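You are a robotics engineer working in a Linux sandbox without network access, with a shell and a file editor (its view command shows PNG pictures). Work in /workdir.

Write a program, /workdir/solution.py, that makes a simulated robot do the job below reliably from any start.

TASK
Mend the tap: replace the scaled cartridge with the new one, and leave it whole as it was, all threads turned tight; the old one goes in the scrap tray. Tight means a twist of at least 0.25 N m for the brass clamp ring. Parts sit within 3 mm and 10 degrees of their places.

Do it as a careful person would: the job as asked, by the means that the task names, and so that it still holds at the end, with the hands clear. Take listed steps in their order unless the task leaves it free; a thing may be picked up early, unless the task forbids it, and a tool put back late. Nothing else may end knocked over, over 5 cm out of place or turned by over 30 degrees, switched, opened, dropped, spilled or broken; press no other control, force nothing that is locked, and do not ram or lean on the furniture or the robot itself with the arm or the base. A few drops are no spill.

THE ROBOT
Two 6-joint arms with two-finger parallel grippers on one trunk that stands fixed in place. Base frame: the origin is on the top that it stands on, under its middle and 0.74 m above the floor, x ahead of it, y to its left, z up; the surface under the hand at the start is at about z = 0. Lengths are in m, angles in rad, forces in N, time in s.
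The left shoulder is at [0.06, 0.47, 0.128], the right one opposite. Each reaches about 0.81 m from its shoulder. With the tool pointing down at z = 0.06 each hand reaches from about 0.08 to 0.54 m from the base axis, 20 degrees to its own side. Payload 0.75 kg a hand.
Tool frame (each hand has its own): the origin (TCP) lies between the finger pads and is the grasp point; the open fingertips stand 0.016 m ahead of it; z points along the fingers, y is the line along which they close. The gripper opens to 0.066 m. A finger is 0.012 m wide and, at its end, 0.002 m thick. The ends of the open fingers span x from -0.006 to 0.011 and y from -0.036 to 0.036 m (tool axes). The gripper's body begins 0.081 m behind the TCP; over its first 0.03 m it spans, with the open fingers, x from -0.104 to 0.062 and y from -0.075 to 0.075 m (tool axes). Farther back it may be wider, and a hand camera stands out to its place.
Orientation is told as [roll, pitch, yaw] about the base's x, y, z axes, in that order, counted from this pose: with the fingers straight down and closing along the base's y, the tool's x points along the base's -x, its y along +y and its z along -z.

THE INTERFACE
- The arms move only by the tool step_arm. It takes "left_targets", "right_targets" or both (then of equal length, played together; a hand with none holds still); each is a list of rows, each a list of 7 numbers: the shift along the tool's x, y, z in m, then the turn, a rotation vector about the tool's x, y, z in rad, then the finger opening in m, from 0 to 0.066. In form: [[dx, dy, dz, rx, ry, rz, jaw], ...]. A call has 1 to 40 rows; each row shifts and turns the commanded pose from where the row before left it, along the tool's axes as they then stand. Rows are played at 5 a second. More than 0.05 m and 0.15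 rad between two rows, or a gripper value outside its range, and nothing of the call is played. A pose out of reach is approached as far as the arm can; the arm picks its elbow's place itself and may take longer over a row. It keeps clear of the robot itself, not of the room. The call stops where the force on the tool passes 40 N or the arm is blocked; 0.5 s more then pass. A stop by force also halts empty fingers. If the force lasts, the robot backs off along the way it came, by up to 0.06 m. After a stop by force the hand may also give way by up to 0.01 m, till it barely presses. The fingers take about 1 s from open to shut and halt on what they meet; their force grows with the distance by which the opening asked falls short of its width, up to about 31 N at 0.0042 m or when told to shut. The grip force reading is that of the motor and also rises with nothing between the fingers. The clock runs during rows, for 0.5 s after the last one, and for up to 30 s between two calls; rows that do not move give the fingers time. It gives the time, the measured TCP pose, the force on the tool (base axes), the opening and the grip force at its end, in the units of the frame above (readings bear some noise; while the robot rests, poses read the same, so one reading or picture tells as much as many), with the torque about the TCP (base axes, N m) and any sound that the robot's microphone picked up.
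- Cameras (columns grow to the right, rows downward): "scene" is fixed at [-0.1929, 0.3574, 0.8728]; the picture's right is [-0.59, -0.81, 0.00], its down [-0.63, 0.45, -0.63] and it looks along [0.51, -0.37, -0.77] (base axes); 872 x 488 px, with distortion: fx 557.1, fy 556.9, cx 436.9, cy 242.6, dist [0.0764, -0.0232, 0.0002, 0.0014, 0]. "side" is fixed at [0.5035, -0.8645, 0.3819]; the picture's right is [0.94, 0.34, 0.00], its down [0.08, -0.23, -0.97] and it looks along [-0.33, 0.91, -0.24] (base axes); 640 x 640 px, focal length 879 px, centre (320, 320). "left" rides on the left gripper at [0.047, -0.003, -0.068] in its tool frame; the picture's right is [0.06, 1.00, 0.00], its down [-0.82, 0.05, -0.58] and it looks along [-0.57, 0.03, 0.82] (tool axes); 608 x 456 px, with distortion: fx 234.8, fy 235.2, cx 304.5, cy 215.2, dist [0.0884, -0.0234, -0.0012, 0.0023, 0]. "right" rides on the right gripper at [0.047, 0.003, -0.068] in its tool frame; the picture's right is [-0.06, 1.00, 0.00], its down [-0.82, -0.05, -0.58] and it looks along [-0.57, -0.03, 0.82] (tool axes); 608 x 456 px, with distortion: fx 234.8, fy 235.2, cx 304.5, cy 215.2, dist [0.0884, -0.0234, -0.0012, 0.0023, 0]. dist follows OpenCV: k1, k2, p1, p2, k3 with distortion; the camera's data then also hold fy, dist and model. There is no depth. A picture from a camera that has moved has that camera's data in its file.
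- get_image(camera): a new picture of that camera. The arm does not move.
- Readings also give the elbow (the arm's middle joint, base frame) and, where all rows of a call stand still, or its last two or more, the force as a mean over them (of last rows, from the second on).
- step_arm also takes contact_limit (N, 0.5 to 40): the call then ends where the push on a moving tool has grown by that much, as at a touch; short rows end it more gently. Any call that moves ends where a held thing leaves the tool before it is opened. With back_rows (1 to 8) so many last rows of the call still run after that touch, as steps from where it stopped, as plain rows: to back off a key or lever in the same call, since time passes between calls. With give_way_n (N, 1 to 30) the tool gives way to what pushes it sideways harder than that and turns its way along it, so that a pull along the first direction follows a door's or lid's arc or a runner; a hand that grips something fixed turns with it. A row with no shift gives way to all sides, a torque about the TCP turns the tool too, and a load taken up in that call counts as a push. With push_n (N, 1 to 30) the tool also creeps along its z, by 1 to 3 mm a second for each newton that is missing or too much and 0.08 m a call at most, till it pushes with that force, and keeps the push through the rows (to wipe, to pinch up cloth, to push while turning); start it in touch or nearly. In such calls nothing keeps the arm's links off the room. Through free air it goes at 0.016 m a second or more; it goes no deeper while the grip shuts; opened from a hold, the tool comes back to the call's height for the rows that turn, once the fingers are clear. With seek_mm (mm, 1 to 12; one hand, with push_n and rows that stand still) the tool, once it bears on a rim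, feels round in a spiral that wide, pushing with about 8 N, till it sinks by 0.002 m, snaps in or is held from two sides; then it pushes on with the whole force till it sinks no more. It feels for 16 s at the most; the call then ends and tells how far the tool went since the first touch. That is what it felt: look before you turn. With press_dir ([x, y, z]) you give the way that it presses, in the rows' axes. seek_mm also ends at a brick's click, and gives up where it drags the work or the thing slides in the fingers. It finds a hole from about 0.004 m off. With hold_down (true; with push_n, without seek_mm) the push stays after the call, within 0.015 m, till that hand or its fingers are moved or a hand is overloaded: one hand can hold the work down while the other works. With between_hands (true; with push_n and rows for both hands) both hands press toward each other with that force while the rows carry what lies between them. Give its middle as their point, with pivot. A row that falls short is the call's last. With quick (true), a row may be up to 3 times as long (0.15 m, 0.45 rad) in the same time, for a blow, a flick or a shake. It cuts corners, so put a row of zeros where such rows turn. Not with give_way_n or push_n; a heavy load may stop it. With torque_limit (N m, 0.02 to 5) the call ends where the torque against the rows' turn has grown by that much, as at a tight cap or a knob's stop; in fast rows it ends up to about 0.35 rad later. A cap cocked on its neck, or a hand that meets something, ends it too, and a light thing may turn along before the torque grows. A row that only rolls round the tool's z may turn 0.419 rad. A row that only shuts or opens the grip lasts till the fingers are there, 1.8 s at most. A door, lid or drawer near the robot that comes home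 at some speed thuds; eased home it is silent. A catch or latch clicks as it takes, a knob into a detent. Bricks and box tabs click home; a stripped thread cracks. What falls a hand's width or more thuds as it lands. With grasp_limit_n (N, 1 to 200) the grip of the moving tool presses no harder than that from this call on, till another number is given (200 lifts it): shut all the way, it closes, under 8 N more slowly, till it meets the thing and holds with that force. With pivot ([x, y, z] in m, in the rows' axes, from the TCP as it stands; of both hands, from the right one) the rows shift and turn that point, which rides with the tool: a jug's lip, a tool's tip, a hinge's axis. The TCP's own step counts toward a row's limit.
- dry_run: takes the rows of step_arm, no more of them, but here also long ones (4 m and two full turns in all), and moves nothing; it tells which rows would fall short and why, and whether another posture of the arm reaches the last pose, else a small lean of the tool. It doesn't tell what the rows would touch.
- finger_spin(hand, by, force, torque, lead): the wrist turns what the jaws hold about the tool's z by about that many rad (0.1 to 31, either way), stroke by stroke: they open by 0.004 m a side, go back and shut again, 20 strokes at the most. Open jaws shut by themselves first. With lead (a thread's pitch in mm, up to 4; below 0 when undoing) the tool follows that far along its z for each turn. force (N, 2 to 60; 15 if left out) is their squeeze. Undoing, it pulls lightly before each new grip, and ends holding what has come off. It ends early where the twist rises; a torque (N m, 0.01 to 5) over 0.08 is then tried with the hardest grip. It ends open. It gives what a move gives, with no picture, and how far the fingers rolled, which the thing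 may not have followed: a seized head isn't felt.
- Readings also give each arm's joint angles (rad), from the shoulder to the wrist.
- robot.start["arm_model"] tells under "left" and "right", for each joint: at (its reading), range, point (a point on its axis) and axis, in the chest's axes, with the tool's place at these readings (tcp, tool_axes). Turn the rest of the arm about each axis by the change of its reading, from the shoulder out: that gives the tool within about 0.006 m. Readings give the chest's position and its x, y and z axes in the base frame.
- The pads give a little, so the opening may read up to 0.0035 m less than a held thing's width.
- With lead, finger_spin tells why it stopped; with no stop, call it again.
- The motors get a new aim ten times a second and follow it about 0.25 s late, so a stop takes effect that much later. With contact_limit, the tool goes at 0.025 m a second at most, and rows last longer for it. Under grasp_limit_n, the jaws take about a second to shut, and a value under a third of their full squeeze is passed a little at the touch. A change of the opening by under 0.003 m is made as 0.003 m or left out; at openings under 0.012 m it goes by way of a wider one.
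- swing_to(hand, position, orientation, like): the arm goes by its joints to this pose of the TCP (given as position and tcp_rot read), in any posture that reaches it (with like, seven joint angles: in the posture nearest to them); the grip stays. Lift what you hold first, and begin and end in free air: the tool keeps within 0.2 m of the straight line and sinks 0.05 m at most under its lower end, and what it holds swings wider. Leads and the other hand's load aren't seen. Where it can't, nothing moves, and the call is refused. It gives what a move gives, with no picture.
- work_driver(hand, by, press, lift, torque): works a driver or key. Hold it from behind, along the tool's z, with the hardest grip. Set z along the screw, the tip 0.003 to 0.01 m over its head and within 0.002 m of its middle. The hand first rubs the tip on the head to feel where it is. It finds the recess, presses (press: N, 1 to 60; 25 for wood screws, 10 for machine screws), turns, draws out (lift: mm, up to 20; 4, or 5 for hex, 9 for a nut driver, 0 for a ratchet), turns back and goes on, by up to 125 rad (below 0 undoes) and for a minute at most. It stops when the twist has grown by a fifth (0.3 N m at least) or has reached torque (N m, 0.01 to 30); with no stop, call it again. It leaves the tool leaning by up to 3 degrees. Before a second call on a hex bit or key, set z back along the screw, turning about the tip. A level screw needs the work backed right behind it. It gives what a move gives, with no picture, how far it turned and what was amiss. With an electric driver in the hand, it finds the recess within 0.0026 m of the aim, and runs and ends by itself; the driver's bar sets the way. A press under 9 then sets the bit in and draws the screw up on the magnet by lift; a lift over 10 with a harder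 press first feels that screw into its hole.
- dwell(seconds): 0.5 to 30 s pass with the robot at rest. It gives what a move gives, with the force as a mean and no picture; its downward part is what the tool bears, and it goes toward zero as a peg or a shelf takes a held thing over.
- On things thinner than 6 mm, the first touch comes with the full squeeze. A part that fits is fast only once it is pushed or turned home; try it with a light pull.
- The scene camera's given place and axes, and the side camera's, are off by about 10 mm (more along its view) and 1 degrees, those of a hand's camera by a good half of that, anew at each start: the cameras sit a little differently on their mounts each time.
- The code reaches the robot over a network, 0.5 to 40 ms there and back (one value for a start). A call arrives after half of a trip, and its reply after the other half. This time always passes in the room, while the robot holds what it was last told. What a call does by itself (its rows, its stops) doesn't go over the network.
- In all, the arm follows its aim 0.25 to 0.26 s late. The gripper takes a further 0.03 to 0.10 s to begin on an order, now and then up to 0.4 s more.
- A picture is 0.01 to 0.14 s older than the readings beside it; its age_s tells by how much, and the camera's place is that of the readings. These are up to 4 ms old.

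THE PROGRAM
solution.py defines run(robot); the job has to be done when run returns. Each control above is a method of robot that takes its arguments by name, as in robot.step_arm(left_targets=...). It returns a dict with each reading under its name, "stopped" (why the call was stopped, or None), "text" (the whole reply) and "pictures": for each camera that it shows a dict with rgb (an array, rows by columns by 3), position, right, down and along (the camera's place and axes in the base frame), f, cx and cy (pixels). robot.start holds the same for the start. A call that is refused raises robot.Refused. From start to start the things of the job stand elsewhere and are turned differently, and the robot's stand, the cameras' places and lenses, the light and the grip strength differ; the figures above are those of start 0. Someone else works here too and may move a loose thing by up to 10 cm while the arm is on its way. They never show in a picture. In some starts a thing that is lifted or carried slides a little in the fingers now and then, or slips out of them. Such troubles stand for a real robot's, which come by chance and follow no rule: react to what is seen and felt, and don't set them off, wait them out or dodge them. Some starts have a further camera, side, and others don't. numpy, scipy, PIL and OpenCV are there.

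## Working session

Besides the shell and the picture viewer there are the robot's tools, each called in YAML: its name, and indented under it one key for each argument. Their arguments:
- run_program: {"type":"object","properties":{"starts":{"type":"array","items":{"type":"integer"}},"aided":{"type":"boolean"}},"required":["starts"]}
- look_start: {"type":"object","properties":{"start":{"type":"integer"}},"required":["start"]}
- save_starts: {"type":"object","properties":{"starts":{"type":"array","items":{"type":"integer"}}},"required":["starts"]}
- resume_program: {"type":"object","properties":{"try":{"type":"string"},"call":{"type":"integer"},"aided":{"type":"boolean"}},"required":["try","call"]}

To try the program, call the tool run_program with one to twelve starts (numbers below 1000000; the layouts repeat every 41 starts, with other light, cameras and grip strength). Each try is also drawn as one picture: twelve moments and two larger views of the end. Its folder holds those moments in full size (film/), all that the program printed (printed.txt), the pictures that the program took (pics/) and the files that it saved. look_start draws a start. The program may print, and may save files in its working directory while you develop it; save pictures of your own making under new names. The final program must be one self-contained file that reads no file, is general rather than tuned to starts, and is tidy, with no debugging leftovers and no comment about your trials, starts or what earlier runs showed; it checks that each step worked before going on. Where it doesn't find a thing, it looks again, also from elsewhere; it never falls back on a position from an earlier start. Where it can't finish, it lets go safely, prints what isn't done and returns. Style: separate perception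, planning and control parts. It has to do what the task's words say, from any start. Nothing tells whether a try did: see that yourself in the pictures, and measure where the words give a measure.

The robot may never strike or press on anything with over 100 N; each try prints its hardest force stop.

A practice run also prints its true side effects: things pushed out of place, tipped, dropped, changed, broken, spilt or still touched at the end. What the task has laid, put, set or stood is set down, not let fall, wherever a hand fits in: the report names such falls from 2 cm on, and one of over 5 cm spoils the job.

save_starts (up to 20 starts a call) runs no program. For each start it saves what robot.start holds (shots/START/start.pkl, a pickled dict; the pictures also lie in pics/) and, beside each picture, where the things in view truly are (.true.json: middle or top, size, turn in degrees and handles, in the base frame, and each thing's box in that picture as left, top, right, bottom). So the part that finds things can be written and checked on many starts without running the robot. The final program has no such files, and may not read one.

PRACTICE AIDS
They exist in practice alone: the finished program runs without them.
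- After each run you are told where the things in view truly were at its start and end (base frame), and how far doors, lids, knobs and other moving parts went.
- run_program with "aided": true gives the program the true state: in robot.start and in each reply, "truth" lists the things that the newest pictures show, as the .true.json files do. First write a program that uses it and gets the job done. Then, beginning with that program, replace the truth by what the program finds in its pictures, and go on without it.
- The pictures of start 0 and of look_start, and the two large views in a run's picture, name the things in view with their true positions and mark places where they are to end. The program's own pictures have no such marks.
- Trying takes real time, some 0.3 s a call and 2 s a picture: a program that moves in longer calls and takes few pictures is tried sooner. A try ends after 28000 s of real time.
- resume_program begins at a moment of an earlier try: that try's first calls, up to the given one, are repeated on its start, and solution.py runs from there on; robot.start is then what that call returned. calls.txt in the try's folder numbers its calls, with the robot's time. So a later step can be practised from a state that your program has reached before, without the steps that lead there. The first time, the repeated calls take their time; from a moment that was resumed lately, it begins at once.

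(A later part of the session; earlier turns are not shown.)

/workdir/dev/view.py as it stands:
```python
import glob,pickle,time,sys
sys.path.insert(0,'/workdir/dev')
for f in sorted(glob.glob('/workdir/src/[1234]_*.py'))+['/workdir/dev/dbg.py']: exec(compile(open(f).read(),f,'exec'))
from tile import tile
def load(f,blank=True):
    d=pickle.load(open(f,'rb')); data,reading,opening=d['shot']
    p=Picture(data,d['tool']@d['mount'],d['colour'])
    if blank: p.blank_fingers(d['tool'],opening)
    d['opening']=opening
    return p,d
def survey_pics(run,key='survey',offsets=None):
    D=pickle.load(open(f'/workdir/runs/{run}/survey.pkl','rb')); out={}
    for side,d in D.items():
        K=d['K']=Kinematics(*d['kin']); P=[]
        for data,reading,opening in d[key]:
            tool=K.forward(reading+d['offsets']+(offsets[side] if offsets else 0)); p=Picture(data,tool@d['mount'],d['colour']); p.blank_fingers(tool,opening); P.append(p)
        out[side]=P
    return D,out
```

```bash
cd /workdir && ls runs | tail -12; grep -n "roll\|pinch clamp\|Trouble\|PRINT" runs/019_start8/dev.txt | cut -c1-150 | head -60; grep -n "PRINT\|left the\|HEARD" runs/019_start0/dev.txt runs/019_start3/dev.txt | cut -c1-200 | head -40; cat dev/d3.py dev/off.py dev/sub.py
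```

```text
018_start33
018_start37
018_start5
018_start6
018_start8
019_start0
019_start15
019_start3
019_start8
020_start8
021_start8
022_start8
7:#70   take lever left 1.28 lean 0 roll -66 right 0.82 lean 0 roll -140
23:#104   take dome left 1.59 lean 0 roll 7 right 1.05 lean 0 roll -5
45:#149     pinch clamp ring 0.05 force 32.6
46:#150     roll 324.0 at -160.0 M -0.04 z 123.3 w 0.05
50:#154    take clamp ring left 1.58 lean 0 roll 6 right 1.18 lean 0 roll -4
53:#169     pinch clamp ring 0.0492 force 32.3
64:#179  PRINT Trouble: the clamp ring does not come off.
71:#203     pinch clamp ring 0.05 force 32.5
72:#204     roll 324.0 at -160.3 M -0.11 z 128.9 w 0.05
75:#209     roll -1.5 at -159.5 M 0.02 z 129.2 w 0.0659
76:#213     pinch clamp ring 0.0496 force 32.7
77:#214     roll 324.0 at -160.0 M -0.06 z 129.2 w 0.0488
80:#219     roll -2.1 at -157.8 M 0.02 z 129.4 w 0.0659
81:#227     pinch clamp ring 0.0485 force 32.6
82:#228     roll 324.0 at -160.4 M -0.02 z 127.9 w 0.0485
86:#232    take clamp ring left 1.07 lean 0 roll 7 right 0.68 lean 0 roll -4
89:#244     pinch clamp ring 0.0492 force 32.6
99:#259   take scaled cartridge right 0.09 lean 0 roll -35
126:#313    take new cartridge left 0.15 lean 0 roll -41
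150:#354    take clamp ring right 0.59 lean 0 roll -2
153:#368     pinch clamp ring 0.0492 force 32.6
165:#399     pinch clamp ring 0.0485 force 32.8
167:#402     roll -324.0 at 162.4 M 0.07 z 124.3 w 0.0485
168:#405     roll -0.3 at 162.3 M 0.03 z 125.1 w 0.0655
169:#414     pinch clamp ring 0.0488 force 33.2
171:#417     roll -324.0 at 162.0 M 0.13 z 122.7 w 0.0488
172:#420     roll 0.3 at 161.3 M -0.04 z 123.4 w 0.0659
173:#429     pinch clamp ring 0.0496 force 32.8
175:#432     roll -324.0 at 162.0 M 0.06 z 123.0 w 0.0496
176:#435     roll 0.7 at 161.2 M -0.04 z 125.1 w 0.0659
177:#444     pinch clamp ring 0.05 force 32.6
180:#447     roll -324.0 at -26.6 M -0.03 z 124.7 w 0.0496
182:#450      roll 26.1 at -51.6 M 0.01 z 121.3 w 0.0659
183:#458      pinch clamp ring 0.05 force 32.7
184:#459      roll -1.5 at 1.8 M 0.25 z 118.5 w 0.05
185:#460      roll -1.5 at 2.8 M 0.29 z 118.5 w 0.05
186:#461      roll -1.5 at 4.5 M 0.23 z 118.5 w 0.0496
187:#462      roll -1.5 at 6.5 M 0.25 z 118.4 w 0.0496
188:#463      roll -1.5 at 7.7 M 0.27 z 118.2 w 0.0492
189:#464      roll -1.5 at 9.5 M 0.17 z 118.2 w 0.0488
190:#465      roll -1.5 at 11.0 M 0.21 z 118.1 w 0.0488
191:#466      roll -1.5 at 11.7 M 0.31 z 118.1 w 0.0488
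192:#467      roll -1.5 at 13.2 M 0.39 z 118.1 w 0.0488
193:#468      roll -1.5 at 14.5 M 0.49 z 118.2 w 0.0485
194:#468  PRINT Trouble: the clamp ring does not get tight.
199:#488     pinch clamp ring 0.0485 force 32.6
202:#491     roll -324.0 at -158.4 M -0.01 z 123.1 w 0.0485
205:#495      roll 158.4 at -175.3 M 0.02 z 121.3 w 0.0655
206:#500      pinch clamp ring 0.05 force 32.5
207:#501      roll -1.5 at 1.1 M 0.43 z 120.9 w 0.05
208:#502      roll -1.5 at 1.6 M 0.6 z 120.9 w 0.05
209:#503      roll -1.5 at 3.3 M 0.57 z 120.8 w 0.05
210:#504      roll -1.5 at 4.9 M 0.43 z 120.8 w 0.05
211:#505      roll -1.5 at 6.3 M 0.5 z 120.9 w 0.05
212:#506      roll -1.5 at 8.2 M 0.43 z 120.9 w 0.05
213:#507      roll -1.5 at 9.9 M 0.41 z 120.9 w 0.05
214:#508      roll -1.5 at 11.8 M 0.31 z 121.0 w 0.05
215:#509      roll -1.5 at 13.7 M 0.21 z 121.0 w 0.0492
216:#510      roll -1.5 at 15.3 M 0.06 z 120.9 w 0.0492
217:#510  PRINT Trouble: the clamp ring does not get tight.
runs/019_start0/dev.txt:12:#92    HEARD pop
runs/019_start0/dev.txt:19:#98    STOP step_arm stopped in row 14 (left hand): the held thing left the tool; the commanded pose is now the []
runs/019_start0/dev.txt:20:#99  PRINT Trouble: the lever slipped out of the fingers.
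runs/019_start0/dev.txt:39:#204  PRINT Trouble: the lever cannot be gripped where it is.
runs/019_start0/dev.txt:44:#217  PRINT Trouble: the lever cannot be gripped where it is.
runs/019_start0/dev.txt:49:#229  PRINT Trouble: the lever cannot be gripped where it is.
runs/019_start0/dev.txt:54:#241  PRINT Trouble: the lever cannot be gripped where it is.
runs/019_start0/dev.txt:55:#244  PRINT Not done: take off the lever; take off the dome; take off the clamp ring; put the scaled cartridge in the scrap tray; fit the new cartridge; screw the clamp ring
runs/019_start3/dev.txt:1:#59  PRINT Trouble: the left arm could not be calibrated.
runs/019_start3/dev.txt:2:#109  PRINT Trouble: the left arm could not be calibrated.
runs/019_start3/dev.txt:3:#159  PRINT Trouble: the left arm could not be calibrated.
runs/019_start3/dev.txt:4:#211  PRINT Trouble: the left arm could not be calibrated.
runs/019_start3/dev.txt:15:#292    HEARD pop
runs/019_start3/dev.txt:31:#325    HEARD pop
runs/019_start3/dev.txt:105:#461   STOP step_arm stopped in row 7 (right hand): the held thing left the tool; the commanded pose is now the []
runs/019_start3/dev.txt:106:#461   HEARD thud
runs/019_start3/dev.txt:107:#462  PRINT Trouble: the scaled cartridge slipped out of the fingers.
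runs/019_start3/dev.txt:131:#530  PRINT Trouble: the left arm was stopped on its way.
runs/019_start3/dev.txt:139:#536  PRINT Trouble: the left arm was stopped on its way.
runs/019_start3/dev.txt:146:#540  PRINT Trouble: the left arm was stopped on its way.
runs/019_start3/dev.txt:153:#544  PRINT Trouble: the left arm was stopped on its way.
runs/019_start3/dev.txt:160:#547  PRINT Trouble: the left arm was stopped on its way.
runs/019_start3/dev.txt:161:#549  PRINT Not done: fit the new cartridge; screw the clamp ring tight; fit the dome; fit the lever.
exec(open('/workdir/dev/view.py').read())
ims=[]
for s in sys.argv[1:]:
    run=f'018_start{s}'; D=pickle.load(open(f'/workdir/runs/{run}/survey.pkl','rb')); K=[Kinematics(*D[k]['kin']) for k in('left','right')]; B=Bench()
    B.clear,poses=pickle.load(open(f'/workdir/runs/{run}/bench.pkl','rb'))
    for t,p in zip(B.things,poses): t.pose=p
    B.put_whole_tap(B.tap.pose); tap=B.tap.pose[:3,3]; near=min(K,key=lambda k:norm(k.shoulder-tap)); out=[]; t0=time.time()
    def parking(k,R,part): return parking_goals(k,R,part,tap-0.18*outward(K[1] if part is B.old else near,tap))
    def do(part,plans,tag):
        i=int(np.argmin([p.cost for p in plans])); p=plans[i]
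        if p.grip is None: out.append(part.name[:5]+' %s NONE'%tag); return False
        L=lambda T:np.degrees(lean_of(T@p.grip@HAND_DOWN))
        out.append('%s>%s %s %.1f l%d/%d'%(part.name[:4],tag,'LR'[i],p.cost,L(part.pose),L(p.pose)))
        R=Relief(B,part); pts=np.vstack([hand_skin(OPEN),transform(inverse(p.grip),part.skin)])
        route(K[i],R,part.pose@p.grip,peeking(K[i],R,p.pose@p.grip,0.09),pts)
        part.pose=p.pose
        if part in B.riders: B.riders.remove(part)
        return True
    def park(part):
        R=Relief(B,part); do(part,[plan_transfer(k,R,part,part.tap_hold if part in B.riders else part.table_hold,parking(k,R,part)) for k in K],'p')
    def fetch(part,goals,lean,tag):
        for _ in range(3):
            R=Relief(B,part)
            if do(part,[plan_transfer(k,R,part,part.tap_hold,goals,lean) for k in K],tag): return
            park(part)
    for p in(B.lever,B.dome,B.ring): park(p)
    R=Relief(B); ims.append(cv2.resize(cv2.cvtColor(np.uint8(255-np.clip(R.exact/.27,0,1)*160-70*(R.exact>0.002))[::-1,::-1][70:210,40:360],cv2.COLOR_GRAY2BGR),None,fx=1.5,fy=1.5))
    fetch(B.old,[Goal(0,p) for p in spun_round(B.tray.pose[:3,3]+TRAY_FLOOR*Z,B.old.rests[0])],60*DEG,'tray')
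    for p in(B.new,B.ring,B.dome,B.lever): fetch(p,[Goal(0,B.seat(p))],22*DEG,'tap'); B.riders.append(p)
    print(s,' | '.join(out),'%.0fs'%(time.time()-t0),flush=True)
tile(ims,'/workdir/pics/t.png',3)
"""offline helpers: exec after choosing nothing; gives the program's names plus shots_of(run)"""
import glob, pickle, sys, time
exec(''.join(open(f).read() for f in sorted(glob.glob('/workdir/src/[1-5]_*.py')) + ['/workdir/dev/dbg.py']))
class Dummy:
    class Refused(Exception): pass
    def __init__(s, start): s.start = start
    def swing_to(s, **k): raise s.Refused()
def opened(run):
    L = pickle.load(open(f'/workdir/runs/{run}/log.pkl', 'rb')); robot = Dummy(L[0][2]); arms = {s: Arm(robot, s) for s in ('left', 'right')}; shots = {}
    last = L[0][2]
    for i, (n, a, r) in enumerate(L):
        if isinstance(r, str): continue
        if n == 'get_image':
            arm = arms[a['camera']]; arm._read(last); shots[i] = (arm, Shot(r['pictures'][arm.side], arm.reading, arm.opening), r.get('truth'))
        elif 'left_position' in r: last = r
    return L, arms, shots
def sub(path, pairs):
    s=open(path).read()
    for a,b in pairs:
        if isinstance(a,tuple):
            i=s.index(a[0]); j=s.index(a[1],i) if a[1] else len(s); s=s[:i]+b+s[j:]
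        else:
            assert s.count(a)==1,(s.count(a),a); s=s.replace(a,b)
    open(path,'w').write(s)
```

```bash
cd /workdir && sed -n 95,145p runs/019_start3/dev.txt | cut -c1-260; sed -n 5,45p runs/019_start0/dev.txt | cut -c1-260; ls runs/019_start0 | head -60
```

```text
#450    press F=4 in tap [[0.3 0.  0.2] mm, lean [-0.3  0.1], yaw 0.0] w 0.0337 Fz -11.6
#451    press F=8 in tap [[ 0.6 -0.   2.4] mm, lean [-0.4 -0. ], yaw 0.2] w 0.0337 Fz -10.2
#452    press F=8 in tap [[ 0.5 -0.   2.5] mm, lean [-0.3 -0. ], yaw 0.2] w 0.0337 Fz -14.9
#453    press F=12 in tap [[0.  0.  7.1] mm, lean [-0.1 -0. ], yaw 0.1] w 0.0337 Fz -19.4
#454    press F=12 in tap [[-0.6  0.1 14.7] mm, lean [0.2 0.1], yaw 0.2] w 0.0337 Fz -14.7
#455    STOP step_arm stopped in row 2 (right hand): the force on the tool passed its limit at 40 N (the reading []
#456    press F=12 in tap [[ 0.1  0.  20.3] mm, lean [0.1 0.1], yaw 0.0] w 0.0337 Fz 7.2
#457    press F=12 in tap [[ 1.2  0.3 22.2] mm, lean [-0.2  0. ], yaw 0.0] w 0.0337 Fz -20.7
#458    press F=12 in tap [[ 0.  -0.6 27.2] mm, lean [ 0.3 -0. ], yaw 0.0] w 0.0337 Fz -6.7
#459    press F=12 in tap [[ 0.1  1.4 33.8] mm, lean [ 0.5 -0. ], yaw -0.0] w 0.0337 Fz -7.4
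#461   STOP step_arm stopped in row 7 (right hand): the held thing left the tool; the commanded pose is now the []
#461   HEARD thud
#462  PRINT Trouble: the scaled cartridge slipped out of the fingers.
#464  scrap scaled cartridge t=873
#464   _search scaled cartridge 0.14 t=873
#473     rummage scaled cartridge 0.54 moved [ -25.8   53.9 -125.7] yaw -9.2 tilt 0.8 lean 0.6 yaw -144.3 | true@473 [0.282, -0.091, 0.034] d=[ 2 -1 -2] yaw -143.0 tilt 0 2.1s
#473   _study scaled cartridge t=888
#485     study scaled cartridge 0.48 moved [ 0.1 -0.7  0.7] yaw -0.4 tilt 0.6 lean 0.0 yaw -144.7 | true@485 [0.282, -0.091, 0.034] d=[ 2 -1 -1] yaw -143.0 tilt 0 0.3s
#485   take scaled cartridge right 0.08 lean 0 roll -20
#489    refit_thing scaled cartridge 0.56 moved [ 0.1 -0.1  0.2] yaw -0.4 tilt 0.2 lean 0.2 yaw -145.2 | true@489 [0.282, -0.091, 0.034] d=[ 2 -2 -1] yaw -143.0 tilt 0 0.0s
#495    refit_thing scaled cartridge 0.45 moved [ 0.1 -0.2  0.1] yaw -2.0 tilt 0.5 lean 0.4 yaw -147.2 | true@495 [0.282, -0.091, 0.034] d=[ 2 -2 -1] yaw -143.0 tilt 0 0.1s
#498    pinch scaled cartridge 0.0337 force 31.3
#502    refit_held scaled cartridge 0.38 moved [-0.  -0.1  0.6] yaw 0.8 tilt 0.6 lean 0.7 yaw -179.4 | true@502 [0.341, -0.224, 0.127] d=[ 0 -3  0] yaw -176.0 tilt 1 0.1s
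#502    refit_thing scrap tray 0.75 moved [ 0.9 -0.3  0. ] yaw -0.1 tilt 0.0 lean 0.1 yaw 82.8 | true@502 [0.314, -0.257, 0.018] d=[-1 -2 -2] yaw -96.0 tilt 0 0.0s
#502   _set_down right . t=934
#505     press F=0 in tap [[239.1 192.2 -79.6] mm, lean [ 0.3 -0.2], yaw -64.6] w 0.0337 Fz 13.8
#509     refit_thing scaled cartridge 0.52 moved [-0.3 -0.2 -0.2] yaw 0.7 tilt 0.1 lean 0.1 yaw -179.3 | true@509 [0.313, -0.256, 0.038] d=[ 0 -2  0] yaw -176.0 tilt 0 0.0s
#509  fit new cartridge t=941
#509   _slide_on new cartridge t=941
#509    _study new cartridge t=941
#523      study new cartridge 0.57 moved [ 0.9 -0.5 -0.1] yaw 177.7 tilt 1.0 lean 90.1 yaw 102.8 | true@523 [0.151, 0.339, 0.017] d=[ 6 -3  0] yaw 96.0 tilt 90 0.6s
#523    take new cartridge
#523    park new cartridge t=967
#523     take new cartridge left 7.88 lean 40 roll -45
#528      refit_thing new cartridge 0.49 moved [-0.8 -1.3 -0.6] yaw 0.2 tilt 0.4 lean 89.9 yaw 102.6 | true@528 [0.151, 0.339, 0.017] d=[ 6 -4 -1] yaw 96.0 tilt 90 0.1s
#529     STOP step_arm  ["left hand out of reach, approached as far as the arm can: row 1 (row 1: the arm would meet the robot's body; short by 0.013 m and 0.017 rad)"]
#530  PRINT Trouble: the left arm was stopped on its way.
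#530  fit new cartridge t=981
#530   _slide_on new cartridge t=981
#530    take new cartridge
#530    park new cartridge t=981
#530     take new cartridge left 7.86 lean 40 roll -45
#534      refit_thing new cartridge 0.53 moved [ 0.2  0.1 -0.2] yaw 0.0 tilt 0.1 lean 89.8 yaw 102.6 | true@534 [0.151, 0.339, 0.017] d=[ 6 -4 -1] yaw 96.0 tilt 90 0.0s
#535     STOP step_arm  ["left hand out of reach, approached as far as the arm can: row 1 (row 1: the arm would meet the robot's body; short by 0.013 m and 0.017 rad)"]
#536  PRINT Trouble: the left arm was stopped on its way.
#536  fit new cartridge t=987
#536   _slide_on new cartridge t=987
#536    take new cartridge
#536    park new cartridge t=987
#536     take new cartridge left 7.85 lean 40 roll -45
#539     STOP step_arm  ["left hand out of reach, approached as far as the arm can: row 4 (row 4: the arm would meet the robot's body; short by 0.005 m and 0.0 rad)"]
#69   rummage new cartridge 0.55  lean 1.5 yaw -150.9 | true@69 [0.302, 0.354, 0.042] d=[-2  0 -1] yaw -153.0 tilt 0 3.0s
#69  park lever t=149
#69   take lever left 0.48 lean 0 roll -85 right 3.76 lean 19 roll -149
#75    refit_tap tap 0.61 moved [0.2 0.4 0.3] yaw -0.3 tilt 0.1 lean 0.1 yaw -74.5 | true@75 [0.226, 0.099, 0.055] d=[-2  1  0] yaw -75.0 tilt 0 0.2s
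#82    refit_tap tap 0.56 moved [ 0.2 -0.1  0.4] yaw -0.1 tilt 0.0 lean 0.1 yaw -74.6 | true@82 [0.226, 0.099, 0.055] d=[-2  1  1] yaw -75.0 tilt 0 0.2s
#90    pinch lever 0.0406 force 31.0
#91    press F=0 in tap [[-1.5  0.5  0.4] mm, lean [0.2 0.2], yaw 0.1] w 0.0406 Fz -13.5
#92    HEARD pop
#92    press F=4 in tap [[-0.9  0.7  4.6] mm, lean [0.3 0.1], yaw 0.0] w 0.0406 Fz -8.1
#93    press F=4 in tap [[-1.   0.9  8.9] mm, lean [0.4 0.1], yaw -0.0] w 0.0406 Fz -9.0
#94    press F=4 in tap [[-0.9  0.5 11.4] mm, lean [ 0.2 -0. ], yaw 0.4] w 0.0406 Fz -9.0
#95    press F=4 in tap [[ 0.1  0.5 15.7] mm, lean [-0.1 -0. ], yaw 0.3] w 0.0406 Fz -8.6
#96    press F=4 in tap [[-0.2  0.4 18.6] mm, lean [0.1 0. ], yaw 0.1] w 0.0406 Fz -8.3
#96   _put_aside left t=194
#98    STOP step_arm stopped in row 14 (left hand): the held thing left the tool; the commanded pose is now the []
#99  PRINT Trouble: the lever slipped out of the fingers.
#101  park lever t=202
#101   _search lever 0.14 t=202
#109     rummage lever 0.30 moved [  57.  -118.7 -160.5] yaw -46.1 tilt 73.2 lean 79.9 yaw -69.6 | true@109 [0.161, 0.309, 0.012] d=[  -4 -231    8] yaw -141.0 tilt 180 2.1s
#109   _study lever t=216
#119     study lever 0.19 moved [ 5.6 -1.4  4.2] yaw -3.3 tilt 3.8 lean 82.4 yaw -70.6 | true@119 [0.161, 0.309, 0.012] d=[   2 -234   15] yaw -141.0 tilt 180 0.3s
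#119   _search lever 0.14 t=242
#126     rummage lever 0.33 moved [30.5 15.4 -8.7] yaw -175.5 tilt 100.0 lean 175.0 yaw -57.8 | true@126 [0.161, 0.309, 0.012] d=[ 103 -199   -3] yaw -141.0 tilt 180 2.4s
#126   _study lever t=259
#137     study lever 0.23 moved [5.9 5.2 1.3] yaw -3.0 tilt 7.4 lean 167.6 yaw -74.7 | true@137 [0.161, 0.309, 0.012] d=[ 108 -192   -7] yaw -141.0 tilt 180 0.3s
#137   _search lever 0.3 t=283
#145     rummage lever 0.43 moved [  38.  -160.5    5.2] yaw -177.7 tilt 100.3 lean 78.7 yaw -83.7 | true@145 [0.161, 0.309, 0.012] d=[  63 -369    7] yaw -141.0 tilt 180 1.9s
#145   _study lever t=305
#158     study lever 0.18 moved [ 4.6 -0.2 -3.9] yaw 1.9 tilt 4.4 lean 82.6 yaw -80.1 | true@158 [0.161, 0.309, 0.012] d=[  68 -371    2] yaw -141.0 tilt 180 0.3s
#158   _search lever 2 t=334
#193     rummage lever 0.33 moved [ -51.4 -156.8   -4.1] yaw 179.5 tilt 13.2 lean 91.9 yaw 96.3 | true@193 [0.161, 0.309, 0.012] d=[  89 -515    1] yaw -141.0 tilt 180 3.1s
#193   _study lever t=411
#204     study lever 0.26 moved [1.8 2.9 2. ] yaw -0.7 tilt 2.4 lean 94.2 yaw 94.9 | true@204 [0.161, 0.309, 0.012] d=[  91 -512    2] yaw -141.0 tilt 180 0.4s
#204   take lever
#204  PRINT Trouble: the lever cannot be gripped where it is.
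#204  park lever t=433
#204   _study lever t=433
#217     study lever 0.28 moved [-0.5 -0.4  3.7] yaw 2.4 tilt 2.9 lean 92.0 yaw 99.4 | true@217 [0.161, 0.309, 0.012] d=[  91 -511    7] yaw -141.0 tilt 180 0.4s
#217   take lever
#217  PRINT Trouble: the lever cannot be gripped where it is.
#217  park lever t=460
069_rummage_board.jpg
069_rummage_new_cartridge.jpg
069_rummage_scrap_tray.jpg
075_refit_tap_tap.jpg
082_refit_tap_tap.jpg
109_rummage_lever.jpg
119_study_lever.jpg
126_rummage_lever.jpg
137_study_lever.jpg
145_rummage_lever.jpg
158_study_lever.jpg
193_rummage_lever.jpg
204_study_lever.jpg
217_study_lever.jpg
229_study_lever.jpg
241_study_lever.jpg
calls.txt
dev.txt
film
film.png
log.pkl
pics
printed.txt
solution.py
```

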